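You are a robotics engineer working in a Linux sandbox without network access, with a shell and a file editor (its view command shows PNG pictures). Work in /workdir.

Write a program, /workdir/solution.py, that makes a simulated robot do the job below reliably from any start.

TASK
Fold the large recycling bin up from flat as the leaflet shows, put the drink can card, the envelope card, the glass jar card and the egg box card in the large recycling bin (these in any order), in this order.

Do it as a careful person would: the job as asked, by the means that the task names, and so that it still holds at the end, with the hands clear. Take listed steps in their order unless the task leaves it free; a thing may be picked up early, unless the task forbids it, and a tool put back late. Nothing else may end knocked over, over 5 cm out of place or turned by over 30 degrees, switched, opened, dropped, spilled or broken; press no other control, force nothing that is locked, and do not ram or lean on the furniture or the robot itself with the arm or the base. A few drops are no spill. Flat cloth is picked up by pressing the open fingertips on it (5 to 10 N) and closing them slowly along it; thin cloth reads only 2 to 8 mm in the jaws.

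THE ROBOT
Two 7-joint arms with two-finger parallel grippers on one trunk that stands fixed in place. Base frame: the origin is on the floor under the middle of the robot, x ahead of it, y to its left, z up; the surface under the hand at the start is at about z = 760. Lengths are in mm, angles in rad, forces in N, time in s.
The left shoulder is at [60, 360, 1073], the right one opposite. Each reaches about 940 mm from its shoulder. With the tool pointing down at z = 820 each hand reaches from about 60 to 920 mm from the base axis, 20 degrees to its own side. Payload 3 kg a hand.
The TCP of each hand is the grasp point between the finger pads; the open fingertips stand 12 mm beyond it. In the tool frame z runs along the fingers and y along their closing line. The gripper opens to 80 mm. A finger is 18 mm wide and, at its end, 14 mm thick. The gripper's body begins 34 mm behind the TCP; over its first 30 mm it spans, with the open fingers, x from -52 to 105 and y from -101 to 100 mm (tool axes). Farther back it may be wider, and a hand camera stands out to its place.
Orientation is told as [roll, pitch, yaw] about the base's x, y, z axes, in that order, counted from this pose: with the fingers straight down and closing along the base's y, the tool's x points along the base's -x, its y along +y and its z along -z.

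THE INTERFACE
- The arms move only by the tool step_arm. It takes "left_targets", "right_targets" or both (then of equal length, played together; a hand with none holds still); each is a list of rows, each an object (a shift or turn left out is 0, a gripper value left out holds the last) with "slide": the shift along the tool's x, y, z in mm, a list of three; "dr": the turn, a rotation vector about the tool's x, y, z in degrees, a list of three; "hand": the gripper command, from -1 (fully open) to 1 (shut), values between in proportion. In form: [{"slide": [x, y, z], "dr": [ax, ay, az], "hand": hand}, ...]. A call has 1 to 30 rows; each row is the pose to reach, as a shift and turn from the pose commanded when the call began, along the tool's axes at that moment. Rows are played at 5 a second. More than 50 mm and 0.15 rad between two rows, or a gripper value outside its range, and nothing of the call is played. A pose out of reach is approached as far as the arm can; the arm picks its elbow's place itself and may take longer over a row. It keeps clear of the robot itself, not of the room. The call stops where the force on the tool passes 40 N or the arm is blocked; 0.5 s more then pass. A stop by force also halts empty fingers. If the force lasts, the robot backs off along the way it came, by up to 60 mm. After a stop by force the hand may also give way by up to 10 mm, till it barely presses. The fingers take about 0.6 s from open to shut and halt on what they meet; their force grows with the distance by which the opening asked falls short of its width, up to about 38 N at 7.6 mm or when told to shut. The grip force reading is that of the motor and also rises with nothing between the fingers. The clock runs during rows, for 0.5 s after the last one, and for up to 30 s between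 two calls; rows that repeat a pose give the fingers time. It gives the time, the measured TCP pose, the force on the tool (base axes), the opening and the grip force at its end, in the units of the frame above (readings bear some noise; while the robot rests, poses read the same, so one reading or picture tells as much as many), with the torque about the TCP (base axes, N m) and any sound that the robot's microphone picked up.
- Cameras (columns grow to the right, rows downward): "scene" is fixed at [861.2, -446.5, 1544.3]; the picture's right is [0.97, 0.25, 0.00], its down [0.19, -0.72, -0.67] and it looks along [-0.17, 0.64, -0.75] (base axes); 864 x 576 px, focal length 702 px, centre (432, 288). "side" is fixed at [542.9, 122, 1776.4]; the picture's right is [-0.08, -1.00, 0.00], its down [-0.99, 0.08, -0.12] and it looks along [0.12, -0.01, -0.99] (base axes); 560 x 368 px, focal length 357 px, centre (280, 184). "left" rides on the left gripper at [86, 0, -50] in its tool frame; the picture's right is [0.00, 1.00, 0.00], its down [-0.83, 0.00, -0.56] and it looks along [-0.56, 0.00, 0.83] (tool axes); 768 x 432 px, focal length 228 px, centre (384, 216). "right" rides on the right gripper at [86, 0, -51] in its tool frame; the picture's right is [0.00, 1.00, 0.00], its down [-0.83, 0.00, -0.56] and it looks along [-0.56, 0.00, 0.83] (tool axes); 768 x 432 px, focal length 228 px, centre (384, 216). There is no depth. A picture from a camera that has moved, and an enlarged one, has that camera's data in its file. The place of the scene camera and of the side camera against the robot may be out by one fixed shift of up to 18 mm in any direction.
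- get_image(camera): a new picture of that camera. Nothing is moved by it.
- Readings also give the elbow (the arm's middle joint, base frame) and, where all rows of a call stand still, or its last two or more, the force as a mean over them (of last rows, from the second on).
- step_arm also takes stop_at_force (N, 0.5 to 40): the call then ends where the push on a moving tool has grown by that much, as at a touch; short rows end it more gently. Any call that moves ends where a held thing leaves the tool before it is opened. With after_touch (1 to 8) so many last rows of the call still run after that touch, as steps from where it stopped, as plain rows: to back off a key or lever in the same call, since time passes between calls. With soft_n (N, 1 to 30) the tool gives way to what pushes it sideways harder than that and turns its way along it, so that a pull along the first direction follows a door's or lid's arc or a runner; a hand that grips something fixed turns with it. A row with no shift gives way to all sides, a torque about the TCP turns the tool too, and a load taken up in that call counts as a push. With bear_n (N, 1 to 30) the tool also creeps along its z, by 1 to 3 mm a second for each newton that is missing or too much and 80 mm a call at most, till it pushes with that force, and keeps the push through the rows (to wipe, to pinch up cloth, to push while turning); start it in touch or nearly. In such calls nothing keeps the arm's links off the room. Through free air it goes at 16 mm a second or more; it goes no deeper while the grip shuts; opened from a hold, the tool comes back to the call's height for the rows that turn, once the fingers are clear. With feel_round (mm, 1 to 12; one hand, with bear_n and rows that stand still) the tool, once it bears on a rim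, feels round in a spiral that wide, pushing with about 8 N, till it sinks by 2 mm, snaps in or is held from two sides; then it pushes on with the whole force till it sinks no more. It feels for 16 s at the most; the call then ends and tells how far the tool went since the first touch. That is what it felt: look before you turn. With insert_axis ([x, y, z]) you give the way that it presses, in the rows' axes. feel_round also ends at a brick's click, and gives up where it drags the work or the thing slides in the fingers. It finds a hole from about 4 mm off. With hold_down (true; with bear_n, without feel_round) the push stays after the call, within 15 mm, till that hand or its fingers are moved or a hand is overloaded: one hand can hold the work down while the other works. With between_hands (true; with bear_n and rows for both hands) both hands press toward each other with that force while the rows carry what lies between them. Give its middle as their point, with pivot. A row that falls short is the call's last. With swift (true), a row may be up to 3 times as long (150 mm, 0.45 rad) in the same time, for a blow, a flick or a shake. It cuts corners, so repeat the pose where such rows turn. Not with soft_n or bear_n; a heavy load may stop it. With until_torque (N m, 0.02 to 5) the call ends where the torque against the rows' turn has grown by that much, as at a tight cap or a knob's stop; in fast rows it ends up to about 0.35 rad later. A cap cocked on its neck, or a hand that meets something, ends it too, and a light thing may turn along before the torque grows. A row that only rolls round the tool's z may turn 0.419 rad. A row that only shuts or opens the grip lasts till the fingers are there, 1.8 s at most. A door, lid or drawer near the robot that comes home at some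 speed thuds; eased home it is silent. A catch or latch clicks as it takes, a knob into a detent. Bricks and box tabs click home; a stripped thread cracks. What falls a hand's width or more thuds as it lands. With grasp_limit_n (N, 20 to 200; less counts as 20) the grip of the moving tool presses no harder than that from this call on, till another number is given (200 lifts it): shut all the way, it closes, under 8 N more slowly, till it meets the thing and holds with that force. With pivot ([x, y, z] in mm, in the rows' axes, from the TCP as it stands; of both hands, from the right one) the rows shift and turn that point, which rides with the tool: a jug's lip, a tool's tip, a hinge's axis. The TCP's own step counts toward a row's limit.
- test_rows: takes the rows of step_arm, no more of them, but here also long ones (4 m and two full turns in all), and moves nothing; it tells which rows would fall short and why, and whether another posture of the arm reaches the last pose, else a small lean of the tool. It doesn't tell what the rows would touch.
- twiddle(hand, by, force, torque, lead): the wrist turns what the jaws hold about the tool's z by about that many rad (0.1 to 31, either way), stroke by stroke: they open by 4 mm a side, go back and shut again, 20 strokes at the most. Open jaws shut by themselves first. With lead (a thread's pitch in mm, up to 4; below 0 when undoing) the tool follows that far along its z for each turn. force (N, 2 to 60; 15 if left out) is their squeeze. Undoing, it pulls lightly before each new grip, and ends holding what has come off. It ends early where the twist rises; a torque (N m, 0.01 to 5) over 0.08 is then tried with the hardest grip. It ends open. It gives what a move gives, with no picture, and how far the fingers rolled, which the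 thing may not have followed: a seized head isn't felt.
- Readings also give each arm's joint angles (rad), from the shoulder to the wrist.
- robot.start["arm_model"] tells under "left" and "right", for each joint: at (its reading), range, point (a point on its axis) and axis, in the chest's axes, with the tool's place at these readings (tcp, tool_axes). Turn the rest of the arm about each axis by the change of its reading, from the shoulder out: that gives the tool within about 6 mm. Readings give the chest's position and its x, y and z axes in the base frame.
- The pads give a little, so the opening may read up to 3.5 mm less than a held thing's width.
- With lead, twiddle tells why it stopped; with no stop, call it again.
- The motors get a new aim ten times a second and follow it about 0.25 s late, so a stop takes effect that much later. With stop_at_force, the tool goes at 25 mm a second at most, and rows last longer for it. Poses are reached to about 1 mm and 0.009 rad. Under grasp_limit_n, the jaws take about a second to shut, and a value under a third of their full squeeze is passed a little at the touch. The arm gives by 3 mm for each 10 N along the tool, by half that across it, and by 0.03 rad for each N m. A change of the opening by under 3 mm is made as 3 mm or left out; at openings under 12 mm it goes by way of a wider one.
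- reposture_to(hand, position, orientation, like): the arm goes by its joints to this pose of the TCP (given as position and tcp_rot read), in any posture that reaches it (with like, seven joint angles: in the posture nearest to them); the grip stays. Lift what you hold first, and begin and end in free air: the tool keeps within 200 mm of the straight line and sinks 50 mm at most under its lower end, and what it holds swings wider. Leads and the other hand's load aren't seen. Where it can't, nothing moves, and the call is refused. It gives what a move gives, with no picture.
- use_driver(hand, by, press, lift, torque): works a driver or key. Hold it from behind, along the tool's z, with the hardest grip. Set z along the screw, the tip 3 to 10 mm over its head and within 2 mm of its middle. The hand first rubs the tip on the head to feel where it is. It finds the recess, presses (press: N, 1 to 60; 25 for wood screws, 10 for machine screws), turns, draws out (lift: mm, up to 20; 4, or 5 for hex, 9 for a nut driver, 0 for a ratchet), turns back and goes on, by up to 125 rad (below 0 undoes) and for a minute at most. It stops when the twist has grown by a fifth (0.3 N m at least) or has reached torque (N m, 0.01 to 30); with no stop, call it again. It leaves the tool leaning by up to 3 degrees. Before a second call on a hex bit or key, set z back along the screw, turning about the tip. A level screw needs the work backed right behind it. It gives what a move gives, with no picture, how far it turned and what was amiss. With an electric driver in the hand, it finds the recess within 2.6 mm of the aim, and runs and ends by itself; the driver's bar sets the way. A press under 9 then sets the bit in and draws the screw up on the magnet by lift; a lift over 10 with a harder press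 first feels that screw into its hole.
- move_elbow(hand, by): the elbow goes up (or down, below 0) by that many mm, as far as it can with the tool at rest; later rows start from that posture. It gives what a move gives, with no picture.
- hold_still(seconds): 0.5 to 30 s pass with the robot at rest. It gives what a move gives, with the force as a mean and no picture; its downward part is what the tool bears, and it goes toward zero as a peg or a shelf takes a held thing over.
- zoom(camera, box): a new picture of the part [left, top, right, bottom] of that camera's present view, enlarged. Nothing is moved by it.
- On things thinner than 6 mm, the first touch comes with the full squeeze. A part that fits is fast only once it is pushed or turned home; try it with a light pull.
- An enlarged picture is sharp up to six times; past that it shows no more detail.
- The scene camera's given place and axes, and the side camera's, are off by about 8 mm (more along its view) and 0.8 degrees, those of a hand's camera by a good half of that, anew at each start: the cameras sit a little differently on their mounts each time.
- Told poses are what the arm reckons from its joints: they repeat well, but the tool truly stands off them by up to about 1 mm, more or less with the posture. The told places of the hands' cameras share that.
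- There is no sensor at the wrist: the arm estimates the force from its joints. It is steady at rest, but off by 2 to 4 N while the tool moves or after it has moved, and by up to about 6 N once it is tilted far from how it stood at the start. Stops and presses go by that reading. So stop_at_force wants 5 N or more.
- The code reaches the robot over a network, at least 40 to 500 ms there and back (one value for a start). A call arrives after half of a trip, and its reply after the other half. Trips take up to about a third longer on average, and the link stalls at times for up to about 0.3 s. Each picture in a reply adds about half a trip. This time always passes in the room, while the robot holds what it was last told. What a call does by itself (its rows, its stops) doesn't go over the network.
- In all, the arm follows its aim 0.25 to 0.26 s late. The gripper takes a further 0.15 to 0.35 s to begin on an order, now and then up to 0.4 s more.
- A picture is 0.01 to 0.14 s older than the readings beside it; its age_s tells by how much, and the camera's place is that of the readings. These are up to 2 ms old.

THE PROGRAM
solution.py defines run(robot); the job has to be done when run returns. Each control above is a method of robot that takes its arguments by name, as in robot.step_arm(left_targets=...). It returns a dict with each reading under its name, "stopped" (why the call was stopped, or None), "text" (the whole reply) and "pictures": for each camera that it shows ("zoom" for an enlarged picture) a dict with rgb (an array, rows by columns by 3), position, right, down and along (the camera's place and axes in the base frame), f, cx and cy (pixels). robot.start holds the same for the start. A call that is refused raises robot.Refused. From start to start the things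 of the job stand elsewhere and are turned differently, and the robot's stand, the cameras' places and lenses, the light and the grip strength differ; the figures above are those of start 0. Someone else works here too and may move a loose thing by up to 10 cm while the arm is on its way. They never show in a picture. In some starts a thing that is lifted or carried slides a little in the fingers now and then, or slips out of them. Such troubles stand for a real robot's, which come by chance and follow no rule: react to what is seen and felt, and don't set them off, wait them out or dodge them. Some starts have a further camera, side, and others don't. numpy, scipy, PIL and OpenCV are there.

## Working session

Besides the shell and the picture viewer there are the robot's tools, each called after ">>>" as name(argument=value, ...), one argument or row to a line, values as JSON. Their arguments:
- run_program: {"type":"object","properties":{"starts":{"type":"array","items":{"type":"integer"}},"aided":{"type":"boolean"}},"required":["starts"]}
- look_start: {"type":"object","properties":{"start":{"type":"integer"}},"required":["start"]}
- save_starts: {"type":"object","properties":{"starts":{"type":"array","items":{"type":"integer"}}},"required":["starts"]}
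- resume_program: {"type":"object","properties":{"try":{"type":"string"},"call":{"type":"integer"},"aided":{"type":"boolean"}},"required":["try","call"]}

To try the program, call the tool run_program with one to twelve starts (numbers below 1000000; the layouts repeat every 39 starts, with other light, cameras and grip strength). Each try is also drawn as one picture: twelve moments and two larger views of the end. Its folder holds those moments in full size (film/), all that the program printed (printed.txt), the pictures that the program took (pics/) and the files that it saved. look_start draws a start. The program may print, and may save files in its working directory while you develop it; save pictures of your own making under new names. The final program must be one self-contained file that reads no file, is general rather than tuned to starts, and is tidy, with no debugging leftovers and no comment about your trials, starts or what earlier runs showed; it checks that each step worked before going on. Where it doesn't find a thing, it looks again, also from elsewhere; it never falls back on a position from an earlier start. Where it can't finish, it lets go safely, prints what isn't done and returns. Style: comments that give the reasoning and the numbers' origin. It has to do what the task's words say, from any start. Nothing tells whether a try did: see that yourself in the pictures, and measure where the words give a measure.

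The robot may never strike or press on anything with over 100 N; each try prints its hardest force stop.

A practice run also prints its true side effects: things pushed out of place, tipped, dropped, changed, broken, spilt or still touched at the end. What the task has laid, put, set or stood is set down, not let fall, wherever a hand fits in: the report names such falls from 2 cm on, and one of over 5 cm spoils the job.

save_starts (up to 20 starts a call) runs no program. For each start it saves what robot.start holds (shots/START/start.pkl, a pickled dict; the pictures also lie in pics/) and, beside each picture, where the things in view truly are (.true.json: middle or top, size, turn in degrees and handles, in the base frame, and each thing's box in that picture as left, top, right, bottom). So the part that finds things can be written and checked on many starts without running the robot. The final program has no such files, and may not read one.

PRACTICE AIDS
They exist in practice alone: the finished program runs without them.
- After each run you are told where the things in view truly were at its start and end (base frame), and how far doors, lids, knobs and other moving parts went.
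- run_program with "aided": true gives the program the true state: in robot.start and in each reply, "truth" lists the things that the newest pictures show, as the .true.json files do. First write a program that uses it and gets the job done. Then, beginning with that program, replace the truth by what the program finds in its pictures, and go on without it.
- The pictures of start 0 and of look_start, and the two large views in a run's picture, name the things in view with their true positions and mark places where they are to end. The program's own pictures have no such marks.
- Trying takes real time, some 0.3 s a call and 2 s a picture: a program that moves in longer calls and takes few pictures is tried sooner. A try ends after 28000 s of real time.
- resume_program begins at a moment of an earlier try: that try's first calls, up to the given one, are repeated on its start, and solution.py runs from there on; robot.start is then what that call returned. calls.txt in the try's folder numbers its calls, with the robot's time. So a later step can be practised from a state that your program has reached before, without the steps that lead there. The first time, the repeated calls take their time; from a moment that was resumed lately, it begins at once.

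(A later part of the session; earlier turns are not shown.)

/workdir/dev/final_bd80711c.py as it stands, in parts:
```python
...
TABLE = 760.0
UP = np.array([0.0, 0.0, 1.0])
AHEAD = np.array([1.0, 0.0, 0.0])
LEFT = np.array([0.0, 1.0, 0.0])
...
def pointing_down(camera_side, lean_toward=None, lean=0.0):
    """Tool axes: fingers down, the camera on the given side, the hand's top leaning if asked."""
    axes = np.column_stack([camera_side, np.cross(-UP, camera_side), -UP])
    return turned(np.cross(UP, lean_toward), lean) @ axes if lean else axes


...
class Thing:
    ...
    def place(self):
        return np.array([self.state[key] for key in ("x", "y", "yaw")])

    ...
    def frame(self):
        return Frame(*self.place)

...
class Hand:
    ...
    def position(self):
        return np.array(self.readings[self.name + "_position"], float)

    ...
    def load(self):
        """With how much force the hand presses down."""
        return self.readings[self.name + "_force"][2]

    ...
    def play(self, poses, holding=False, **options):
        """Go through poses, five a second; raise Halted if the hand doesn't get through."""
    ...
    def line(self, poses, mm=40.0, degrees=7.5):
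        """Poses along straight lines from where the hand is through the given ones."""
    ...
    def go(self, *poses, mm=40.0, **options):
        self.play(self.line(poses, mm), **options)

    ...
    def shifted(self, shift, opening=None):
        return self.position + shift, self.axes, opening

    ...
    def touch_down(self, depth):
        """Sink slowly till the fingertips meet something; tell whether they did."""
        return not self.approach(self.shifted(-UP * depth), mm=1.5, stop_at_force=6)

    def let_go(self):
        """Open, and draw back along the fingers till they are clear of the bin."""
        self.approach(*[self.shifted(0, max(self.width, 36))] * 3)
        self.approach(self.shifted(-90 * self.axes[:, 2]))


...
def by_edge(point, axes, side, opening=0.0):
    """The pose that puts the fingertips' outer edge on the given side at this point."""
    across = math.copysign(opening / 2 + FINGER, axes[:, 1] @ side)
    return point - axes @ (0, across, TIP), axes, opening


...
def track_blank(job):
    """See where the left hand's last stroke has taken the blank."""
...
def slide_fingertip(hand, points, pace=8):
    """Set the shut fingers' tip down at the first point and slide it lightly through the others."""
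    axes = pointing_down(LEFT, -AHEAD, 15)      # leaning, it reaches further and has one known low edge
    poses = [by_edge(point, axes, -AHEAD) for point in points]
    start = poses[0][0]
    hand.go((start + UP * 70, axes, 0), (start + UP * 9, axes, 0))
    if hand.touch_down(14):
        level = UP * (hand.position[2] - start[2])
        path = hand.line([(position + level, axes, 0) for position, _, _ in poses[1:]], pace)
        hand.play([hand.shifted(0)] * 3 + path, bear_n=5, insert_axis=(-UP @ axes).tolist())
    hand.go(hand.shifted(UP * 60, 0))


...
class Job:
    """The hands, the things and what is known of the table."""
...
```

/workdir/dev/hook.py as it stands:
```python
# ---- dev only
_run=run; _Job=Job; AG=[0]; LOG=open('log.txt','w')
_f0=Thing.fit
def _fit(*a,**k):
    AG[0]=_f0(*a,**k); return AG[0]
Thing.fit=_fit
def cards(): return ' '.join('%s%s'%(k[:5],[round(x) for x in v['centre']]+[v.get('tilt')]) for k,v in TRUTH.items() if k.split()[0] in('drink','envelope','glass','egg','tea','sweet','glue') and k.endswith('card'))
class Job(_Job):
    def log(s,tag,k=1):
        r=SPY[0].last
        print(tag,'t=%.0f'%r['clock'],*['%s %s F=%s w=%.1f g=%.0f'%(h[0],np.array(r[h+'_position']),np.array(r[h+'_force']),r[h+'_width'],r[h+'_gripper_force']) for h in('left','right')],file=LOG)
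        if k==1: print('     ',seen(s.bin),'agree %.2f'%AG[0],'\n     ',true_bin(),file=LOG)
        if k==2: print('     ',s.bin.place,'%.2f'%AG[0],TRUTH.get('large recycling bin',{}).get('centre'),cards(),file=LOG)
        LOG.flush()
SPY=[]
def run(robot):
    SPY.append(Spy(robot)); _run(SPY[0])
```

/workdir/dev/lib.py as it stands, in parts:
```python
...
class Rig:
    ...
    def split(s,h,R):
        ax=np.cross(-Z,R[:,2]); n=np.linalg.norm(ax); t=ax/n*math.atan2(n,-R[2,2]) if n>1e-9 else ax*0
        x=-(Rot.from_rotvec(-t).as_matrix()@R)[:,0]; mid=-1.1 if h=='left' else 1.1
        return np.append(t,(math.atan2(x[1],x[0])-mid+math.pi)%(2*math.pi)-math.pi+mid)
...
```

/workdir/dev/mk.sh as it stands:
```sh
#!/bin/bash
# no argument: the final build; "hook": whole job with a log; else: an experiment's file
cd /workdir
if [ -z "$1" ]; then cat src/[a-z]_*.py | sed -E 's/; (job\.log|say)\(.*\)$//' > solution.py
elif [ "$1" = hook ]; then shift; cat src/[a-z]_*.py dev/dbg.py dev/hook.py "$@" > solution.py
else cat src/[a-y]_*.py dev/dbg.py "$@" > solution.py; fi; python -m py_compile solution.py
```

>>> resume_program(
  try="085_start500056",
  call=51,
)

```text
start 500056: the program ran to its end; ended at 144 s after 33 calls; force stops 0; side effects: none; picture: runs/088_start500056/film.png
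truly, at the start (base frame, mm): large recycling bin middle [573.0, 141.0, 763.0], turned 163.0 degrees; drink can card middle [434.0, -155.0, 786.0], turned -5.0 degrees; large recycling bin top [572.0, 137.0, 764.0], turned 163.0 degrees; envelope card middle [525.0, -162.0, 786.0], turned -5.0 degrees; glass jar card middle [461.0, -101.0, 786.0], turned -5.0 degrees; egg box card middle [553.0, -108.0, 786.0], turned -5.0 degrees; sweet wrapper card middle [571.0, -166.0, 786.0], turned -5.0 degrees; tea bag card middle [479.0, -158.0, 786.0], turned -5.0 degrees; glue tube card middle [507.0, -104.0, 786.0], turned -5.0 degrees; card holder middle [505.0, -132.0, 769.0], turned -5.0 degrees; large recycling bin front wall middle [597.0, 217.0, 762.0], turned to 0.0 degrees (shut 90.0, open 0.0); large recycling bin right front ear middle [505.0, 244.0, 761.0], turned to 0.2 degrees (shut 90.0, open 0.0); large recycling bin right outer wall middle [473.0, 172.0, 762.0], turned to 0.2 degrees (shut 90.0, open 0.0); large recycling bin left front ear middle [687.0, 187.0, 763.0], turned to -0.0 degrees (shut 90.0, open 0.0); large recycling bin right wall top middle [444.0, 182.0, 761.0], turned to 0.1 degrees (shut 90.0, open 0.0); large recycling bin right inner wall middle [415.0, 191.0, 761.0], turned to 0.1 degrees (shut 90.0, open 0.0)
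truly, at the end (base frame, mm): large recycling bin middle [425.0, 258.0, 761.0], turned 108.0 degrees; drink can card middle [434.0, -155.0, 786.0], turned -5.0 degrees; large recycling bin top [422.0, 256.0, 762.0], turned 108.0 degrees; envelope card middle [525.0, -162.0, 786.0], turned -5.0 degrees; glass jar card middle [461.0, -101.0, 786.0], turned -5.0 degrees; egg box card middle [553.0, -108.0, 786.0], turned -5.0 degrees; large recycling bin left front ear middle [529.0, 191.0, 761.0], turned to 0.5 degrees (shut 90.0, open 0.0); large recycling bin front wall middle [501.0, 283.0, 761.0], turned to 0.2 degrees (shut 90.0, open 0.0); large recycling bin left outer wall middle [458.0, 158.0, 761.0], turned to -0.0 degrees (shut 90.0, open 0.0); large recycling bin right front ear middle [469.0, 373.0, 761.0], turned to 0.5 degrees (shut 90.0, open 0.0); large recycling bin left wall top middle [468.0, 129.0, 761.0], turned to 0.0 degrees (shut 90.0, open 0.0); large recycling bin left inner wall middle [477.0, 101.0, 761.0], turned to 0.0 degrees (shut 90.0, open 0.0); large recycling bin right outer wall middle [393.0, 357.0, 761.0], turned to 0.1 degrees (shut 90.0, open 0.0); large recycling bin left back ear middle [382.0, 142.0, 761.0], turned to 0.7 degrees (shut 90.0, open 0.0); large recycling bin back wall middle [350.0, 233.0, 761.0], turned to 0.4 degrees (shut 90.0, open 0.0); large recycling bin right wall top middle [383.0, 386.0, 761.0], turned to -0.1 degrees (shut 90.0, open 0.0)
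truly, parts that move: large recycling bin front wall turns from 90 (shut) to 0 (open) degrees: 0 at the start, 0 to 0.2 on the way, 0.2 at the end; large recycling bin right front ear turns from 90 (shut) to 0 (open) degrees: 0.2 at the start, 0.2 to 0.6 on the way, 0.5 at the end; large recycling bin right outer wall turns from 90 (shut) to 0 (open) degrees: 0.2 at the start, -0.2 to 0.4 on the way, 0.1 at the end; large recycling bin left front ear turns from 90 (shut) to 0 (open) degrees: -0 at the start, -0 to 0.6 on the way, 0.5 at the end; large recycling bin right wall top turns from 90 (shut) to 0 (open) degrees: 0.1 at the start, -0.1 to 0.1 on the way, -0.1 at the end; large recycling bin right inner wall turns from 90 (shut) to 0 (open) degrees: 0.1 at the start, -0.1 to 0.1 on the way, -0.1 at the end; large recycling bin right back ear turns from 90 (shut) to 0 (open) degrees: -0 at the start, -0 to 0.1 on the way, 0.1 at the end; large recycling bin back wall turns from 90 (shut) to 0 (open) degrees: -0 at the start, -0 to 0.5 on the way, 0.4 at the end
14, 0.101] [239.1, 449.0, 1331.2] [0.3, 0.8, -0.2]
470 True [-0.749, 0.485, 0.778, 2.55, -1.679, 0.316, -0.002] [244.9, 453.0, 1325.2] [0.2, 1.2, 0.1]
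490 True [-0.749, 0.525, 0.782, 2.501, -1.655, 0.339, -0.045] [253.1, 459.9, 1317.0] [0.0, 1.4, 0.1]
510 True [-0.733, 0.55, 0.775, 2.456, -1.595, 0.358, -0.113] [259.1, 460.8, 1311.9] [-0.1, 0.1, -0.9]
530 True [-0.721, 0.588, 0.768, 2.403, -1.541, 0.368, -0.178] [267.0, 464.8, 1303.2] [0.4, 1.1, -0.6]
550 True [-0.709, 0.62, 0.766, 2.353, -1.492, 0.387, -0.237] [273.1, 467.0, 1295.9] [-0.2, 0.6, -0.4]
570 True [-0.712, 0.665, 0.78, 2.297, -1.459, 0.421, -0.291] [280.1, 473.9, 1285.0] [-0.4, 1.9, -0.6]
lean 8
410 True [-0.775, 0.375, 0.799, 2.705, -1.482, 0.264, -0.141] [223.1, 436.0, 1346.0] [0.1, 2.0, -0.4]
430 True [-0.764, 0.412, 0.796, 2.66, -1.426, 0.29, -0.204] [230.0, 442.0, 1339.1] [-1.8, 1.9, -0.3]
450 True [-0.759, 0.447, 0.794, 2.609, -1.374, 0.314, -0.269] [236.9, 447.0, 1332.7] [0.4, 1.6, -1.0]
470 True [-0.752, 0.478, 0.798, 2.564, -1.328, 0.34, -0.321] [243.9, 450.9, 1327.1] [-0.5, 2.4, -0.9]
490 True [-0.737, 0.515, 0.785, 2.51, -1.312, 0.36, -0.351] [252.0, 454.9, 1319.2] [1.5, 1.5, -0.5]
510 True [-0.742, 0.557, 0.801, 2.456, -1.265, 0.403, -0.41] [259.0, 461.9, 1310.8] [-0.2, 1.1, -0.5]
530 True [-0.733, 0.593, 0.803, 2.4, -1.232, 0.433, -0.454] [266.1, 466.1, 1302.9] [-1.1, 1.2, -0.6]
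550 True [-0.719, 0.63, 0.799, 2.342, -1.203, 0.461, -0.497] [274.0, 469.1, 1294.1] [-0.6, 0.2, -1.7]
570 True [-0.7, 0.665, 0.796, 2.283, -1.175, 0.49, -0.534] [282.0, 470.1, 1285.9] [-1.4, 2.1, 0.2]
lean 4
410 True [-0.761, 0.36, 0.801, 2.719, -1.243, 0.274, -0.349] [219.9, 431.0, 1349.0] [1.5, 0.1, -0.2]
430 True [-0.752, 0.403, 0.801, 2.665, -1.206, 0.311, -0.401] [229.9, 437.9, 1341.1] [1.0, 0.9, -0.6]
450 True [-0.752, 0.442, 0.803, 2.615, -1.164, 0.337, -0.445] [237.1, 444.0, 1334.0] [1.8, 2.9, -0.7]
470 True [-0.738, 0.475, 0.801, 2.559, -1.133, 0.375, -0.483] [243.9, 448.1, 1328.0] [-0.1, 0.9, 0.5]
490 True [-0.728, 0.511, 0.799, 2.503, -1.107, 0.407, -0.525] [251.9, 451.9, 1319.9] [-0.4, 0.9, 0.7]
510 True [-0.726, 0.548, 0.801, 2.449, -1.07, 0.435, -0.569] [259.1, 456.9, 1313.0] [1.1, 0.3, -1.5]
530 True [-0.717, 0.592, 0.805, 2.388, -1.075, 0.473, -0.585] [268.1, 461.9, 1303.0] [0.1, 1.3, -1.7]
550 True [-0.7, 0.627, 0.799, 2.328, -1.052, 0.503, -0.618] [275.8, 463.9, 1295.0] [-0.5, 0.3, -0.7]
570 True [-0.682, 0.663, 0.792, 2.264, -1.031, 0.534, -0.653] [283.9, 466.0, 1285.9] [0.0, 0.4, -0.6]
```

View /workdir/dev/sheet_087.png

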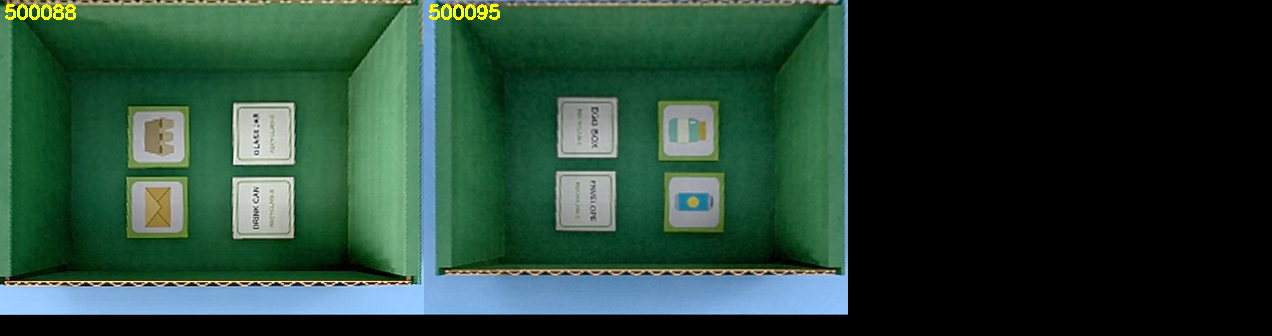

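```bash
cd /workdir; head -c 700 runs/088_start500056/printed.txt; python3 - <<'EOF'
import pickle,glob
s=pickle.load(open(sorted(glob.glob('shots/*/start.pkl'))[0],'rb'))
m=s['arm_model']['left']
print(type(m), list(m.keys()) if isinstance(m,dict) else len(m))
js=m['joints'] if isinstance(m,dict) and 'joints' in m else m
print([j['range'] for j in js] if isinstance(js,list) else js)
EOF
cp dev/final_bd80711c.py solution.py; cat >> solution.py <<'EOF'

def stroke(hand, points, toward, lean):
    axes = pointing_down(LEFT, toward, lean)
    poses = [by_edge(point, axes, toward) for point in points]
    start = poses[0][0]
    try:
        hand.go((start + UP * 70, axes, 0), (start + UP * 9, axes, 0))
        if hand.touch_down(14):
            level = UP * (hand.position[2] - start[2])
            path = hand.line([(position + level, axes, 0) for position, _, _ in poses[1:]], 8)
            hand.play([hand.shifted(0)] * 3 + path, bear_n=5, insert_axis=(-UP @ axes).tolist())
        r = hand.readings
        print("   ok", r["left_position"], r["left_joint angles"], r["left_force"])
        hand.go(hand.shifted(UP * 60, 0))
    except Halted as e:
        r = hand.readings
        print("   HALT", str(e)[:50], r["left_position"], r["left_joint angles"])
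        hand.let_go()

def run(robot):
    job = Job(robot); h = job.left
    track_blank(job)
    for toward, lean in ((AHEAD, 15), (-AHEAD, 15), (AHEAD, 15), (-AHEAD, 15), (AHEAD, 10), (-AHEAD, 15), (AHEAD, 10)):
        m = job.bin.frame.origin; shift = np.array([130., -40, 0])
        print("lean", toward[0], lean, job.bin.place.round())
        stroke(h, [m - shift / 5, m + shift], toward, lean)
        track_blank(job)
        print("   ->", job.bin.place.round())
        m = job.bin.frame.origin; shift = np.array([425., 258, TABLE]) - m
        slide_fingertip(h, [m - shift / 5, m + shift])
        track_blank(job)
EOF
```

```text
lean 15
410 True [-0.803, 0.398, 0.834, 2.684, -1.868, 0.29, 0.223] [224.0, 441.9, 1343.2] [1.2, 2.0, -0.8]
430 True [-0.785, 0.428, 0.813, 2.641, -1.834, 0.295, 0.168] [231.0, 447.3, 1336.8] [1.0, 1.9, -0.8]
450 True [-0.761, 0.456, 0.794, 2.595, -1.77, 0.314, 0.101] [239.1, 449.0, 1331.2] [0.3, 0.8, -0.2]
470 True [-0.749, 0.485, 0.778, 2.55, -1.679, 0.316, -0.002] [244.9, 453.0, 1325.2] [0.2, 1.2, 0.1]
490 True [-0.749, 0.525, 0.782, 2.501, -1.655, 0.339, -0.045] [253.1, 459.9, 1317.0] [0.0, 1.4, 0.1]
510 True [-0.733, 0.55, 0.775, 2.456, -1.595, 0.358, -0.113] [259.1, 460.8, 1311.9] [-0.1, 0.1, -0.9]
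530 True [-0.721, 0.588, 0.768, 2.403, -1.541, 0.368, -0.178] [267.0, 464.8, 1303.2] [0<class 'dict'> ['at', 'range', 'point', 'axis', 'slides', 'tcp', 'tool_axes']
{'at': [0.08639, -0.04032, 0.04241, 2.33228, 0.00262, 0.8505, 0.12793], 'range': [[-2.86234, 2.86234], [-1.72788, 1.72788], [-2.86234, 2.86234], [0.10472, 3.03687], [-2.86234, 2.86234], [-0.57596, 3.12414], [-3.64774, 2.07694]], 'point': [[60.0, 360.0, 0.0], [60.0, 360.0, 0.0], [47.3, 361.1, 315.7], [129.1, 350.5, 319.1], [469.1, 306.8, 127.5], [469.1, 306.8, 127.5], [556.3, 295.7, 20.4]], 'axis': [[0.0, 0.0, -1.0], [0.0863, 0.9963, 0.0], [0.0402, -0.0035, -0.9992], [0.1284, 0.9917, 0.0017], [-0.745, 0.0953, 0.6603], [0.1267, 0.9919, -0.0002], [0.0009, 0.0001, 1.0]], 'slides': [False, False, False, False, False, False, False], 'tcp': [556.2, 295.6, -79.6], 'tool_axes': [[-1.0, -0.0009, 0.0009], [-0.0009, 1.0, -0.0001], [-0.0009, -0.0001, -1.0]]}
```

>>> resume_program(
  try="085_start500056",
  call=51,
)

```text
start 500056: the program ran to its end; ended at 291 s after 88 calls; force stops 0; side effects: none; picture: runs/089_start500056/film.png
truly, at the start (base frame, mm): large recycling bin middle [573.0, 141.0, 763.0], turned 163.0 degrees; drink can card middle [434.0, -155.0, 786.0], turned -5.0 degrees; large recycling bin top [572.0, 137.0, 764.0], turned 163.0 degrees; envelope card middle [525.0, -162.0, 786.0], turned -5.0 degrees; glass jar card middle [461.0, -101.0, 786.0], turned -5.0 degrees; egg box card middle [553.0, -108.0, 786.0], turned -5.0 degrees; sweet wrapper card middle [571.0, -166.0, 786.0], turned -5.0 degrees; tea bag card middle [479.0, -158.0, 786.0], turned -5.0 degrees; glue tube card middle [507.0, -104.0, 786.0], turned -5.0 degrees; card holder middle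 [505.0, -132.0, 769.0], turned -5.0 degrees; large recycling bin front wall middle [597.0, 217.0, 762.0], turned to 0.0 degrees (shut 90.0, open 0.0); large recycling bin right front ear middle [505.0, 244.0, 761.0], turned to 0.2 degrees (shut 90.0, open 0.0); large recycling bin right outer wall middle [473.0, 172.0, 762.0], turned to 0.2 degrees (shut 90.0, open 0.0); large recycling bin left front ear middle [687.0, 187.0, 763.0], turned to -0.0 degrees (shut 90.0, open 0.0); large recycling bin right wall top middle [444.0, 182.0, 761.0], turned to 0.1 degrees (shut 90.0, open 0.0); large recycling bin right inner wall middle [415.0, 191.0, 761.0], turned to 0.1 degrees (shut 90.0, open 0.0)
truly, at the end (base frame, mm): large recycling bin middle [416.0, 259.0, 761.0], turned 94.0 degrees; drink can card middle [434.0, -155.0, 786.0], turned -5.0 degrees; large recycling bin top [412.0, 259.0, 762.0], turned 94.0 degrees; envelope card middle [525.0, -162.0, 786.0], turned -5.0 degrees; glass jar card middle [461.0, -101.0, 786.0], turned -5.0 degrees; egg box card middle [553.0, -108.0, 786.0], turned -5.0 degrees; large recycling bin front wall middle [495.0, 264.0, 761.0], turned to 0.2 degrees (shut 90.0, open 0.0); large recycling bin left front ear middle [500.0, 169.0, 761.0], turned to 0.4 degrees (shut 90.0, open 0.0); large recycling bin left outer wall middle [423.0, 155.0, 761.0], turned to 0.0 degrees (shut 90.0, open 0.0); large recycling bin left wall top middle [425.0, 124.0, 761.0], turned to 0.0 degrees (shut 90.0, open 0.0); large recycling bin right front ear middle [487.0, 360.0, 761.0], turned to 0.4 degrees (shut 90.0, open 0.0); large recycling bin back wall middle [336.0, 254.0, 761.0], turned to 0.1 degrees (shut 90.0, open 0.0); large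 recycling bin right outer wall middle [409.0, 363.0, 761.0], turned to 0.0 degrees (shut 90.0, open 0.0); large recycling bin left back ear middle [344.0, 159.0, 761.0], turned to 0.5 degrees (shut 90.0, open 0.0); large recycling bin left inner wall middle [427.0, 94.0, 761.0], turned to 0.0 degrees (shut 90.0, open 0.0); large recycling bin right wall top middle [407.0, 394.0, 761.0], turned to 0.0 degrees (shut 90.0, open 0.0)
truly, parts that move: large recycling bin front wall turns from 90 (shut) to 0 (open) degrees: 0 at the start, 0 to 0.3 on the way, 0.2 at the end; large recycling bin right front ear turns from 90 (shut) to 0 (open) degrees: 0.2 at the start, 0.2 to 0.5 on the way, 0.4 at the end; large recycling bin right outer wall turns from 90 (shut) to 0 (open) degrees: 0.2 at the start, 0 to 0.2 on the way, 0 at the end; large recycling bin left front ear turns from 90 (shut) to 0 (open) degrees: -0 at the start, -0 to 0.5 on the way, 0.4 at the end; large recycling bin right wall top turns from 90 (shut) to 0 (open) degrees: 0.1 at the start, -0.1 to 0.1 on the way, 0 at the end; large recycling bin right inner wall turns from 90 (shut) to 0 (open) degrees: 0.1 at the start, -0.1 to 0.1 on the way, 0 at the end; large recycling bin left outer wall turns from 90 (shut) to 0 (open) degrees: -0 at the start, -0 to 0.1 on the way, 0 at the end; large recycling bin left wall top turns from 90 (shut) to 0 (open) degrees: 0 at the start, 0 to 0 on the way, 0 at the end
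lean 1.0 15 [423. 254. 108.]
   ok [541.4, 212.7, 776.5] [-0.063, 0.543, 0.326, 2.173, -0.162, 0.71, -1.197] [-2.9, 3.2, 6.1]
   -> [539. 221. 111.]
lean -1.0 15 [419. 254. 110.]
   ok [558.5, 213.8, 776.3] [-0.04, 0.517, 0.19, 2.32, -1.147, 0.134, -0.332] [-3.2, 1.1, 6.0]
   -> [523. 217. 108.]
lean 1.0 15 [419. 257. 106.]
   ok [538.4, 217.1, 776.8] [-0.007, 0.527, 0.267, 2.185, -0.105, 0.709, -1.239] [-2.5, 1.9, 3.5]
   -> [530. 228. 104.]
lean -1.0 15 [405. 255. 105.]
   ok [545.0, 214.6, 776.8] [0.03, 0.49, 0.12, 2.356, -1.166, 0.098, -0.293] [-2.1, 1.9, 3.8]
   -> [507. 220. 103.]
lean 1.0 10 [417. 259. 101.]
   ok [535.8, 219.0, 776.0] [0.037, 0.492, 0.223, 2.257, -0.106, 0.583, -1.237] [-2.6, 3.9, 3.7]
   -> [525. 230.  99.]
lean -1.0 15 [408. 256. 101.]
   ok [549.1, 215.9, 777.0] [0.061, 0.492, 0.089, 2.356, -1.11, 0.089, -0.339] [-0.7, 2.8, 3.9]
   -> [509. 219.  99.]
lean 1.0 10 [425. 253.  98.]
   ok [542.6, 212.1, 776.0] [0.063, 0.504, 0.208, 2.231, -0.103, 0.59, -1.23] [-0.8, 4.0, 4.6]
   -> [538. 217.  97.]
```

```bash
cd /workdir; cp -r src dev/src_087; python3 - <<'EOF'
import glob
for p in glob.glob('src/*.py'):
    s=open(p).read()
    old='''    axes = pointing_down(LEFT, -AHEAD, 15)      # leaning, it reaches further and has one known low edge
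    poses = [by_edge(point, axes, -AHEAD) for point in points]
'''
    new='''    # Leaning, the hand has one known low edge. Toward the robot it also reaches further; on a near
    # stroke away from the robot it leans the other way, so the finger trails and the wrist stays bent.
    side = AHEAD if points[0][0] < points[-1][0] < 650 else -AHEAD
    axes = pointing_down(LEFT, side, 15)
    poses = [by_edge(point, axes, side) for point in points]
'''
    if old in s:
        open(p,'w').write(s.replace(old,new)); print(p)
EOF
dev/mk.sh; diff dev/final_bd80711c.py solution.py
```

```text
src/d_place.py
665,666c665,669
<     axes = pointing_down(LEFT, -AHEAD, 15)      # leaning, it reaches further and has one known low edge
<     poses = [by_edge(point, axes, -AHEAD) for point in points]
---
>     # Leaning, the hand has one known low edge. Toward the robot it also reaches further; on a near
>     # stroke away from the robot it leans the other way, so the finger trails and the wrist stays bent.
>     side = AHEAD if points[0][0] < points[-1][0] < 650 else -AHEAD
>     axes = pointing_down(LEFT, side, 15)
>     poses = [by_edge(point, axes, side) for point in points]
```

>>> run_program(
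  starts=[500056,500095],
)

```text
start 500056: the program ran to its end; ended at 557 s after 285 calls; force stops 0; side effects: none; picture: runs/090_start500056/film.png
truly, at the start (base frame, mm): large recycling bin middle [573.0, 141.0, 763.0], turned 163.0 degrees; drink can card middle [434.0, -155.0, 786.0], turned -5.0 degrees; large recycling bin top [572.0, 137.0, 764.0], turned 163.0 degrees; envelope card middle [525.0, -162.0, 786.0], turned -5.0 degrees; glass jar card middle [461.0, -101.0, 786.0], turned -5.0 degrees; egg box card middle [553.0, -108.0, 786.0], turned -5.0 degrees; sweet wrapper card middle [571.0, -166.0, 786.0], turned -5.0 degrees; tea bag card middle [479.0, -158.0, 786.0], turned -5.0 degrees; glue tube card middle [507.0, -104.0, 786.0], turned -5.0 degrees; card holder middle [505.0, -132.0, 769.0], turned -5.0 degrees; large recycling bin front wall middle [597.0, 217.0, 762.0], turned to 0.0 degrees (shut 90.0, open 0.0); large recycling bin right front ear middle [505.0, 244.0, 761.0], turned to 0.2 degrees (shut 90.0, open 0.0); large recycling bin right outer wall middle [473.0, 172.0, 762.0], turned to 0.2 degrees (shut 90.0, open 0.0); large recycling bin left front ear middle [687.0, 187.0, 763.0], turned to -0.0 degrees (shut 90.0, open 0.0); large recycling bin right wall top middle [444.0, 182.0, 761.0], turned to 0.1 degrees (shut 90.0, open 0.0); large recycling bin right inner wall middle [415.0, 191.0, 761.0], turned to 0.1 degrees (shut 90.0, open 0.0)
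truly, at the end (base frame, mm): 
truly, parts that move: large recycling bin front wall turns from 90 (shut) to 0 (open) degrees: 0 at the start, 0 to 153.7 on the way, 90.2 at the end; large recycling bin right front ear turns from 90 (shut) to 0 (open) degrees: 0.2 at the start, -27.5 to 172.1 on the way, 89.4 at the end; large recycling bin right outer wall turns from 90 (shut) to 0 (open) degrees: 0.2 at the start, -0.2 to 90.4 on the way, 89.5 at the end; large recycling bin left front ear turns from 90 (shut) to 0 (open) degrees: -0 at the start, -27.5 to 172.1 on the way, 89.4 at the end; large recycling bin right wall top turns from 90 (shut) to 0 (open) degrees: 0.1 at the start, -0.1 to 103.6 on the way, 90.9 at the end; large recycling bin right inner wall turns from 90 (shut) to 0 (open) degrees: 0.1 at the start, -0.1 to 99.9 on the way, 88.4 at the end; large recycling bin right back ear turns from 90 (shut) to 0 (open) degrees: -0 at the start, -30.2 to 172.1 on the way, 89.4 at the end; large recycling bin back wall turns from 90 (shut) to 0 (open) degrees: -0 at the start, -0 to 154.3 on the way, 90.2 at the end

start 500095: the program ran to its end; ended at 599 s after 294 calls; force stops 0; side effects: none; picture: runs/090_start500095/film.png
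truly, at the start (base frame, mm): large recycling bin middle [573.0, 141.0, 763.0], turned 163.0 degrees; drink can card middle [434.0, -154.0, 786.0], turned -5.0 degrees; large recycling bin top [572.0, 137.0, 764.0], turned 163.0 degrees; envelope card middle [525.0, -162.0, 786.0], turned -5.0 degrees; glass jar card middle [461.0, -101.0, 786.0], turned -5.0 degrees; egg box card middle [553.0, -108.0, 786.0], turned -5.0 degrees; tea bag card middle [480.0, -158.0, 786.0], turned -5.0 degrees; sweet wrapper card middle [571.0, -166.0, 786.0], turned -5.0 degrees; glue tube card middle [507.0, -104.0, 786.0], turned -5.0 degrees; card holder middle [505.0, -132.0, 769.0], turned -5.0 degrees; large recycling bin right outer wall middle [473.0, 172.0, 762.0], turned to 0.2 degrees (shut 90.0, open 0.0); large recycling bin right wall top middle [444.0, 182.0, 761.0], turned to 0.1 degrees (shut 90.0, open 0.0); large recycling bin right back ear middle [458.0, 95.0, 762.0], turned to -0.0 degrees (shut 90.0, open 0.0); large recycling bin right front ear middle [505.0, 244.0, 761.0], turned to 0.2 degrees (shut 90.0, open 0.0); large recycling bin back wall middle [549.0, 65.0, 763.0], turned to -0.0 degrees (shut 90.0, open 0.0); large recycling bin right inner wall middle [415.0, 191.0, 761.0], turned to 0.1 degrees (shut 90.0, open 0.0)
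truly, at the end (base frame, mm): 
truly, parts that move: large recycling bin right outer wall turns from 90 (shut) to 0 (open) degrees: 0.2 at the start, -0.1 to 90.4 on the way, 89.5 at the end; large recycling bin right wall top turns from 90 (shut) to 0 (open) degrees: 0.1 at the start, -0.2 to 103.7 on the way, 88.3 at the end; large recycling bin right back ear turns from 90 (shut) to 0 (open) degrees: -0 at the start, -34.2 to 172 on the way, 89.4 at the end; large recycling bin right front ear turns from 90 (shut) to 0 (open) degrees: 0.2 at the start, -35.2 to 172 on the way, 89.4 at the end; large recycling bin back wall turns from 90 (shut) to 0 (open) degrees: -0 at the start, -0 to 155.2 on the way, 89.4 at the end; large recycling bin right inner wall turns from 90 (shut) to 0 (open) degrees: 0.1 at the start, -0.1 to 92.3 on the way, 91 at the end; large recycling bin front wall turns from 90 (shut) to 0 (open) degrees: 0 at the start, 0 to 155.4 on the way, 90 at the end; large recycling bin left back ear turns from 90 (shut) to 0 (open) degrees: 0 at the start, -34.2 to 172 on the way, 89.4 at the end
```

```bash
cd /workdir; f(){ awk '{d=$2-p; p=$2; if ($1>10 && $1<215) printf "%s%.1f ", ($4=="step_arm"?"":$1 substr($4,1,1)), d} END{print ""}' $1; }; f runs/090_start500056/calls.txt; echo; f runs/090_start500095/calls.txt; python3 dev/sheet.py 090 >/dev/null; wc -c runs/090_*/printed.txt | tail -1
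```

```text
4.0 2.5 2.3 1.1 1.5 16g0.3 3.6 18g0.3 1.8 2.1 2.1 2.4 0.9 0.9 2.5 1.7 4.2 2.4 4.3 1.3 1.5 32g0.1 2.6 2.4 2.9 1.1 1.5 38g0.2 2.5 2.3 1.9 1.3 1.5 44g0.2 2.9 2.4 6.7 1.1 1.1 1.8 51g0.2 2.7 2.5 5.3 1.1 1.5 57g0.2 2.9 2.4 3.7 1.1 1.5 63g0.2 3.8 65g0.3 4.2 2.3 2.9 1.1 1.6 71g0.1 4.0 73g0.2 3.0 75g0.3 3.1 77g0.2 3.4 3.9 2.3 1.9 1.5 83g0.2 2.8 1.8 6.5 87h8.7 2.3 2.3 90g0.2 3.6 1.7 6.5 94h8.6 2.4 1.6 97g0.2 2.0 1.3 6.7 2.3 3.1 1.3 1.3 2.9 106g0.2 2.1 1.7 1.5 0.9 111g0.2 2.5 4.8 1.5 2.8 1.7 117g0.1 2.4 4.7 1.6 2.7 1.6 123g0.2 2.1 4.5 1.9 1.3 128g0.2 1.9 1.5 0.9 132g0.3 4.5 2.5 4.5 2.0 1.7 1.5 1.4 3.1 1.3 2.1 2.2 1.3 1.4 146g0.2 1.9 1.3 1.5 2.1 2.0 1.5 6.6 1.7 1.4 3.2 157g0.2 2.6 1.5 1.5 1.0 162g0.2 2.6 4.7 1.5 2.7 1.1 168g0.3 2.6 4.7 1.5 2.7 2.0 174g0.3 2.0 4.5 1.9 1.5 179g0.2 2.0 1.5 0.9 183g0.2 4.5 2.5 4.5 2.0 1.7 1.9 1.4 3.6 1.3 2.1 2.5 1.3 1.6 197g0.2 2.0 1.4 1.6 3.7 2.2 1.9 1.5 2.3 1.7 1.4 3.3 209g0.3 3.9 3.9 212g0.2 3.0 214g0.3 

4.1 2.4 2.4 1.2 1.7 16g0.3 4.0 18g0.3 1.9 2.2 2.1 2.4 1.0 1.0 2.8 1.9 4.2 2.7 4.4 1.2 1.6 32g0.3 2.4 2.3 3.4 1.4 1.6 38g0.3 2.6 2.7 2.7 1.2 1.7 44g0.3 3.0 2.3 6.8 1.4 1.2 1.9 51g0.3 2.8 2.3 5.4 1.3 1.5 57g0.3 3.1 2.4 4.2 1.2 1.7 63g0.3 2.6 2.4 3.4 1.2 1.9 69g0.3 4.0 71g0.3 3.2 73g0.3 3.2 75g0.3 3.5 4.0 2.2 2.1 1.6 81g0.3 2.9 1.7 7.3 85h8.8 2.4 1.7 88g0.3 3.5 1.9 1.4 1.8 93g0.3 1.9 2.0 2.3 2.0 1.8 99g0.3 2.9 1.5 6.6 103h8.8 3.2 1.6 106g0.3 2.3 1.4 6.9 1.6 3.4 1.4 1.4 3.2 115g0.3 2.2 1.9 1.6 1.0 120g0.3 3.3 4.8 1.6 2.8 1.7 126g0.3 2.4 4.8 1.6 2.8 1.7 132g0.3 2.2 4.6 2.0 1.4 137g0.3 2.1 1.6 1.0 141g0.3 4.4 2.7 4.6 2.0 1.8 2.1 2.7 1.4 1.4 2.2 2.4 1.4 1.5 155g0.3 2.0 1.4 1.6 2.0 2.1 1.6 6.4 1.8 1.4 3.4 166g0.3 2.7 1.8 1.6 1.0 171g0.3 2.6 4.8 1.6 2.8 1.7 177g0.3 2.5 4.8 1.7 2.8 1.7 183g0.3 2.1 4.6 2.0 1.4 188g0.3 2.1 1.6 1.0 192g0.3 4.6 2.7 4.6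 2.2 2.3 1.8 2.4 1.6 1.4 2.2 2.3 1.4 1.6 206g0.3 1.9 1.4 1.7 3.8 1.8 2.0 1.6 2.4 
0 total
```

View /workdir/runs/090_start500095/film.png

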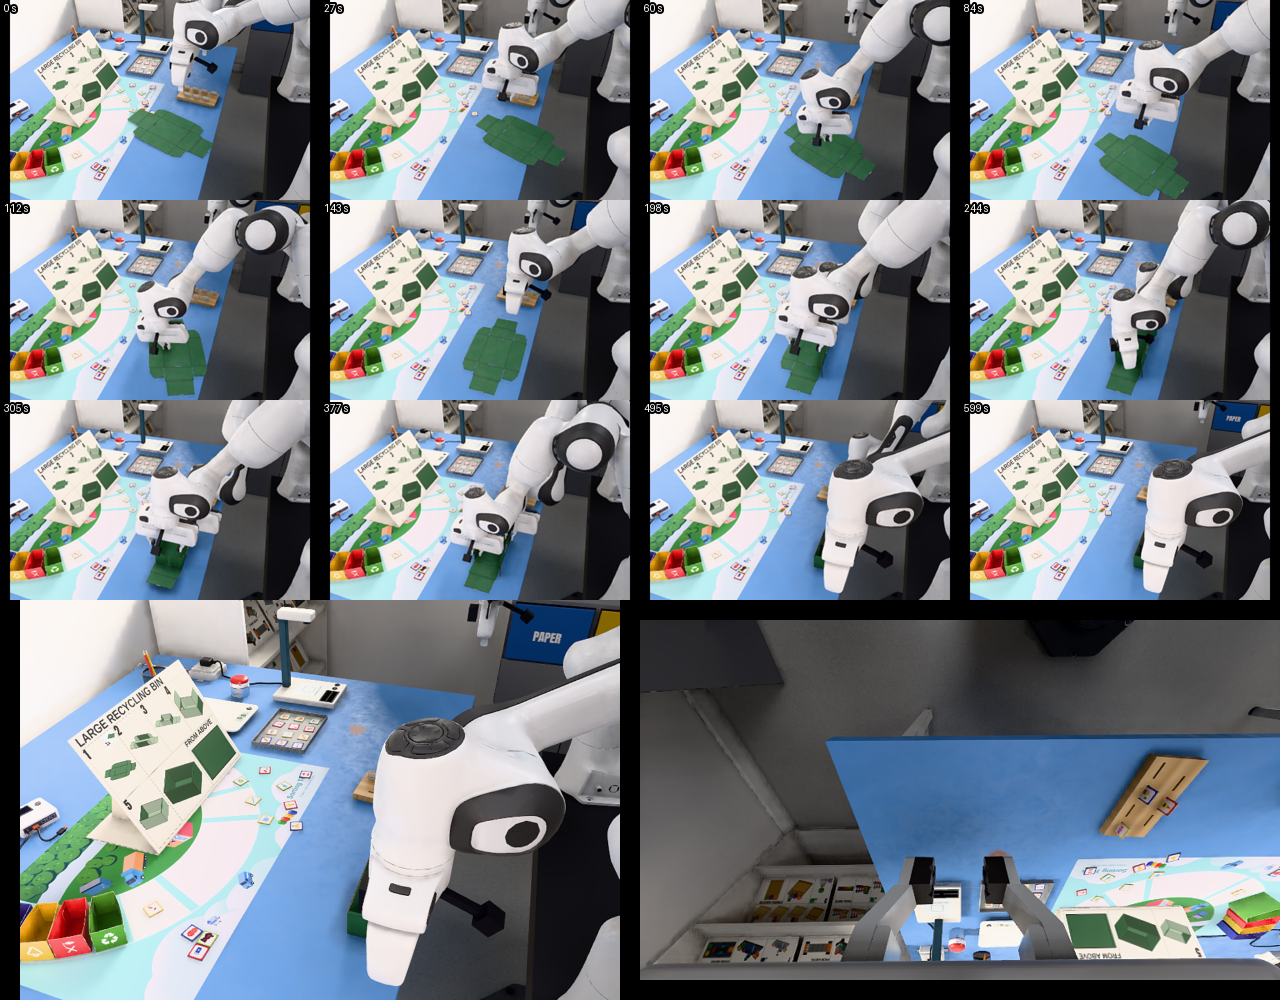

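```bash
cd /workdir; cp solution.py dev/final_trail.py; cat > solution.py <<'EOF'
def run(robot):
    print(robot.start["text"])
    robot.get_image(camera="scene")
EOF
ls runs/090_start500056/pics | grep png | sed -n 12,22p | tr '\n' ' '
```

```text
041_left.png 049_left.png 056_left.png 065_left.png 073_left.png 081_left.png 084_left.png 091_left.png 094_left.png 096_left.png 098_left.png 
```

>>> resume_program(
  try="090_start500095",
  call=89,
)

```text
start 500095: the program ran to its end; ended at 194 s after 1 calls; force stops 0; side effects: big bin left inner is still touched; picture: runs/091_start500095/film.png
truly, at the start (base frame, mm): large recycling bin middle [573.0, 141.0, 763.0], turned 163.0 degrees; drink can card middle [434.0, -154.0, 786.0], turned -5.0 degrees; large recycling bin top [572.0, 137.0, 764.0], turned 163.0 degrees; envelope card middle [525.0, -162.0, 786.0], turned -5.0 degrees; glass jar card middle [461.0, -101.0, 786.0], turned -5.0 degrees; egg box card middle [553.0, -108.0, 786.0], turned -5.0 degrees; tea bag card middle [480.0, -158.0, 786.0], turned -5.0 degrees; sweet wrapper card middle [571.0, -166.0, 786.0], turned -5.0 degrees; glue tube card middle [507.0, -104.0, 786.0], turned -5.0 degrees; card holder middle [505.0, -132.0, 769.0], turned -5.0 degrees; large recycling bin right outer wall middle [473.0, 172.0, 762.0], turned to 0.2 degrees (shut 90.0, open 0.0); large recycling bin right wall top middle [444.0, 182.0, 761.0], turned to 0.1 degrees (shut 90.0, open 0.0); large recycling bin right back ear middle [458.0, 95.0, 762.0], turned to -0.0 degrees (shut 90.0, open 0.0); large recycling bin right front ear middle [505.0, 244.0, 761.0], turned to 0.2 degrees (shut 90.0, open 0.0); large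 recycling bin back wall middle [549.0, 65.0, 763.0], turned to -0.0 degrees (shut 90.0, open 0.0); large recycling bin right inner wall middle [415.0, 191.0, 761.0], turned to 0.1 degrees (shut 90.0, open 0.0)
truly, at the end (base frame, mm): large recycling bin middle [515.0, 240.0, 761.0], turned 90.0 degrees; drink can card middle [434.0, -154.0, 786.0], turned -5.0 degrees; large recycling bin top [511.0, 240.0, 762.0], turned 90.0 degrees; envelope card middle [525.0, -162.0, 786.0], turned -5.0 degrees; glass jar card middle [461.0, -101.0, 786.0], turned -5.0 degrees; egg box card middle [553.0, -108.0, 786.0], turned -5.0 degrees; large recycling bin left inner wall middle [514.0, 75.0, 761.0], turned to 0.7 degrees (shut 90.0, open 0.0); large recycling bin left wall top middle [514.0, 105.0, 761.0], turned to -0.8 degrees (shut 90.0, open 0.0); large recycling bin left outer wall middle [514.0, 136.0, 761.0], turned to 0.0 degrees (shut 90.0, open 0.0); large recycling bin front wall middle [595.0, 240.0, 761.0], turned to 0.2 degrees (shut 90.0, open 0.0); large recycling bin left back ear middle [458.0, 146.0, 788.0], turned to -15.5 degrees (shut 90.0, open 0.0); large recycling bin left front ear middle [592.0, 144.0, 762.0], turned to 1.4 degrees (shut 90.0, open 0.0); large recycling bin right front ear middle [593.0, 335.0, 761.0], turned to 0.4 degrees (shut 90.0, open 0.0); large recycling bin back wall middle [465.0, 240.0, 790.0], turned to 91.8 degrees (shut 90.0, open 0.0); large recycling bin right outer wall middle [516.0, 345.0, 761.0], turned to 0.0 degrees (shut 90.0, open 0.0); banana peel card middle [698.0, 55.0, 762.0], turned -69.0 degrees
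truly, parts that move: large recycling bin right outer wall turns from 90 (shut) to 0 (open) degrees: 0.2 at the start, -0.1 to 0.4 on the way, 0 at the end; large recycling bin right wall top turns from 90 (shut) to 0 (open) degrees: 0.1 at the start, -0.2 to 0.1 on the way, 0 at the end; large recycling bin right back ear turns from 90 (shut) to 0 (open) degrees: -0 at the start, -34.2 to 0.2 on the way, -15.6 at the end; large recycling bin right front ear turns from 90 (shut) to 0 (open) degrees: 0.2 at the start, 0.2 to 0.4 on the way, 0.4 at the end; large recycling bin back wall turns from 90 (shut) to 0 (open) degrees: -0 at the start, -0 to 155.2 on the way, 91.8 at the end; large recycling bin right inner wall turns from 90 (shut) to 0 (open) degrees: 0.1 at the start, -0.1 to 0.1 on the way, 0 at the end; large recycling bin front wall turns from 90 (shut) to 0 (open) degrees: 0 at the start, 0 to 0.4 on the way, 0.2 at the end; large recycling bin left back ear turns from 90 (shut) to 0 (open) degrees: 0 at the start, -34.2 to 3.9 on the way, -15.5 at the end
clock: 192.9
left_position: [644.3, 236.1, 794.2]
left_tcp_rot: [0.035, 0.002, -1.576]
left_force: [0.1, 0.0, 1.4]
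left_torque: [0.02, -0.01, 0.08]
left_width: 0.0
left_gripper_force: 15.7
left_joint angles: [0.342, 0.585, -0.126, 2.047, 0.127, 0.483, -1.449]
left_elbow: [292.1, 287.8, 1290.8]
right_position: [516.0, 89.7, 774.8]
right_tcp_rot: [0.0, -0.051, 1.578]
right_force: [-1.4, 0.3, 1.9]
right_torque: [0.15, -0.22, -0.04]
right_width: 75.7
right_gripper_force: 0.0
right_joint angles: [0.548, 0.731, 0.227, 1.855, -0.218, 0.546, -0.675]
right_elbow: [280.8, -203.2, 1253.9]
left joints allow a turn about the tool's z of: [2.967, 0.0]
the left forearm leant on something, up to 22 N
chest position: [-0.0, 0.1, 1072.9]
chest axes: [[1.0, 0.0, 0.0], [0.0, 1.0, 0.0], [0.0, 0.0, 1.0]]
stops so far: 1
stopped in row 8 (right hand): the arm was blocked (hand on something outside); the commanded pose is now the measured one
```

```bash
cd /workdir; cp dev/final_trail.py solution.py; grep -l "leant" -r runs --include=*.txt | head -20; echo; python3 - <<'EOF'
import glob
# pictures taken between the hold-down and the end of the second wall: 1 between the two waits is normal
for d in sorted(glob.glob('runs/08[23457]_*')+glob.glob('runs/090_*')):
    L=[l.split() for l in open(d+'/calls.txt')]
    k=''.join({'step_arm':'s','get_image':'G','hold_still':'H','zoom':'Z'}[l[3]] for l in L if len(l)>3 and l[0].isdigit())
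    h=[i for i,c in enumerate(k) if c=='H']
    print(d[5:8],d[-6:],k[h[0]-13:h[1]+14], len(h))
EOF
cp $(ls runs/091_start500095/pics/*scene.png | tail -1) dev/t.png
```

```text
runs/091_start500095/printed.txt

082 500019 sGsGsssssGsssHssGsssHssGssssssssGs 2
082 500020 sGsGsssssGsssHssGsssHssGssssssssGs 2
082 500021 sGsGsssssGsssHssGsssHssGssssssssGs 2
082 500022 sGsGsssssGsssHssGsssHssGssssssssGs 2
082 500023 sGsGsssssGsssHssGsssHssGssssssssGs 2
082 500024 sGsGsssssGsssHssGsssHssGssssssssGs 2
082 500025 sGsGsssssGsssHssGsssHssGssssssssGs 2
082 500026 sGsGsssssGsssHssGsssHssGssssssssGs 2
082 500027 sGsGsssssGsssHssGsssHssGssssssssGs 2
082 500028 sGsGsssssGsssHssGsssHssGssssssssGs 2
082 500029 sGsGsssssGsssHssGsssHssGssssssssGs 2
082 500030 sGsGsssssGsssHssGsssHssGssssssssGs 2
083 500031 sGsGsssssGsssHssGsssHssGssssssssGs 2
083 500032 sGsGsssssGsssHssGsssHssGssssssssGs 2
083 500033 sGsGsssssGsssHssGsssHssGssssssssGs 2
083 500034 sGsGsssssGsssHssGsssHssGssssssssGs 2
083 500035 sGsGsssssGsssHssGsssHssGssssssssGs 2
083 500036 sGsGsssssGsssHssGsssHssGssssssssGs 2
083 500037 sGsGsssssGsssHssGsssHssGssssssssGs 2
083 500038 sGsGsssssGsssHssGsssHssGssssssssGs 2
083 500039 sGsGsssssGsssHssGsssHssGssssssssGs 2
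083 500040 sGsGsssssGsssHssGsssHssGssssssssGs 2
083 500041 sGsGsssssGsssHssGsssHssGssssssssGs 2
083 500042 sGsGsssssGsssHssGsssHssGssssssssGs 2
084 500043 sGsGsssssGsssHssGsssHssGssssssssGs 2
084 500044 sGsGsssssGsssHssGsssHssGssssssssGs 2
084 500045 sGsGsssssGsssHssGsssHssGssssssssGs 2
084 500046 sGsGsssssGsssHssGsssHssGssssssssGs 2
084 500047 sGsGsssssGsssHssGsssHssGssssssssGs 2
084 500048 sGsGsssssGsssHssGsssHssGssssssssGs 2
084 500049 sGsGsssssGsssHssGsssHssGssssssssGs 2
084 500050 sGsGsssssGsssHssGsssHssGssssssssGs 2
084 500051 sGsGsssssGsssHssGsssHssGssssssssGs 2
084 500052 sGsGsssssGsssHssGsssHssGssssssssGs 2
084 500053 sGsGsssssGsssHssGsssHssGssssssssGs 2
084 500054 sGsGsssssGsssHssGsssHssGssssssssGs 2
085 500055 sGsGsssssGsssHssGsssHssGssssssssGs 2
085 500056 sGsGsssssGsssHssGsssHssGssssssssGs 2
085 500057 sGsGsssssGsssHssGsssHssGssssssssGs 2
087 500088 sGsGsssssGsssHssGsssHssGssssssssGs 2
087 500095 sGsGsssssGsssHssGsssHssGssssssssGs 2
090 500056 sGsGsssssGsssHssGsssHssGssssssssGs 2
090 500095 sGsGsssssGsssHssGssssGsssssGsssHssGssssssssGs 2
```

View /workdir/dev/t.png

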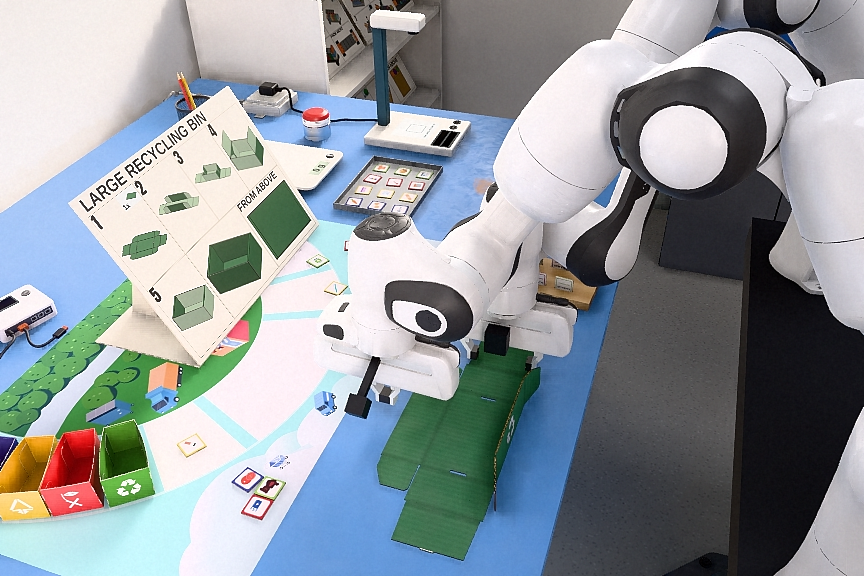

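```bash
cd /workdir; cat > dev/spy2.py <<'EOF'

# ---- dev only
import json as _json, sys as _sys
class _Spy:
    def __init__(s, r): s.r = r; s.start = r.start; s.Refused = r.Refused; s.n = 0; s.f = open('joints.txt', 'w')
    def __getattr__(s, name):
        fn = getattr(s.r, name)
        def call(**k):
            s.n += 1
            out = fn(**k)
            if 'left_elbow' in out:
                fr = _sys._getframe(1); names = []
                while fr:
                    names.append(fr.f_code.co_name); fr = fr.f_back
                names = [n for n in names if n not in ('note','play','go','approach','guarded','wait','pinch','call')][:2]
                odd = [l for l in out['text'].splitlines() if 'leant' in l or 'blocked' in l or 'its limit' in l]
                s.f.write(_json.dumps(dict(n=s.n, who=names, odd=odd, stop=out['stopped'], **{q: list(map(float, out[q])) for q in ('left_joint angles','right_joint angles','left_elbow','right_elbow','left_position','right_position','left_force','right_force')})) + '\n'); s.f.flush()
            return out
        return call
_run = run
def run(robot): _run(_Spy(robot))
EOF
cat dev/final_bd80711c.py dev/spy2.py > solution.py; python3 -m py_compile solution.py
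```

```text
(no output)
```

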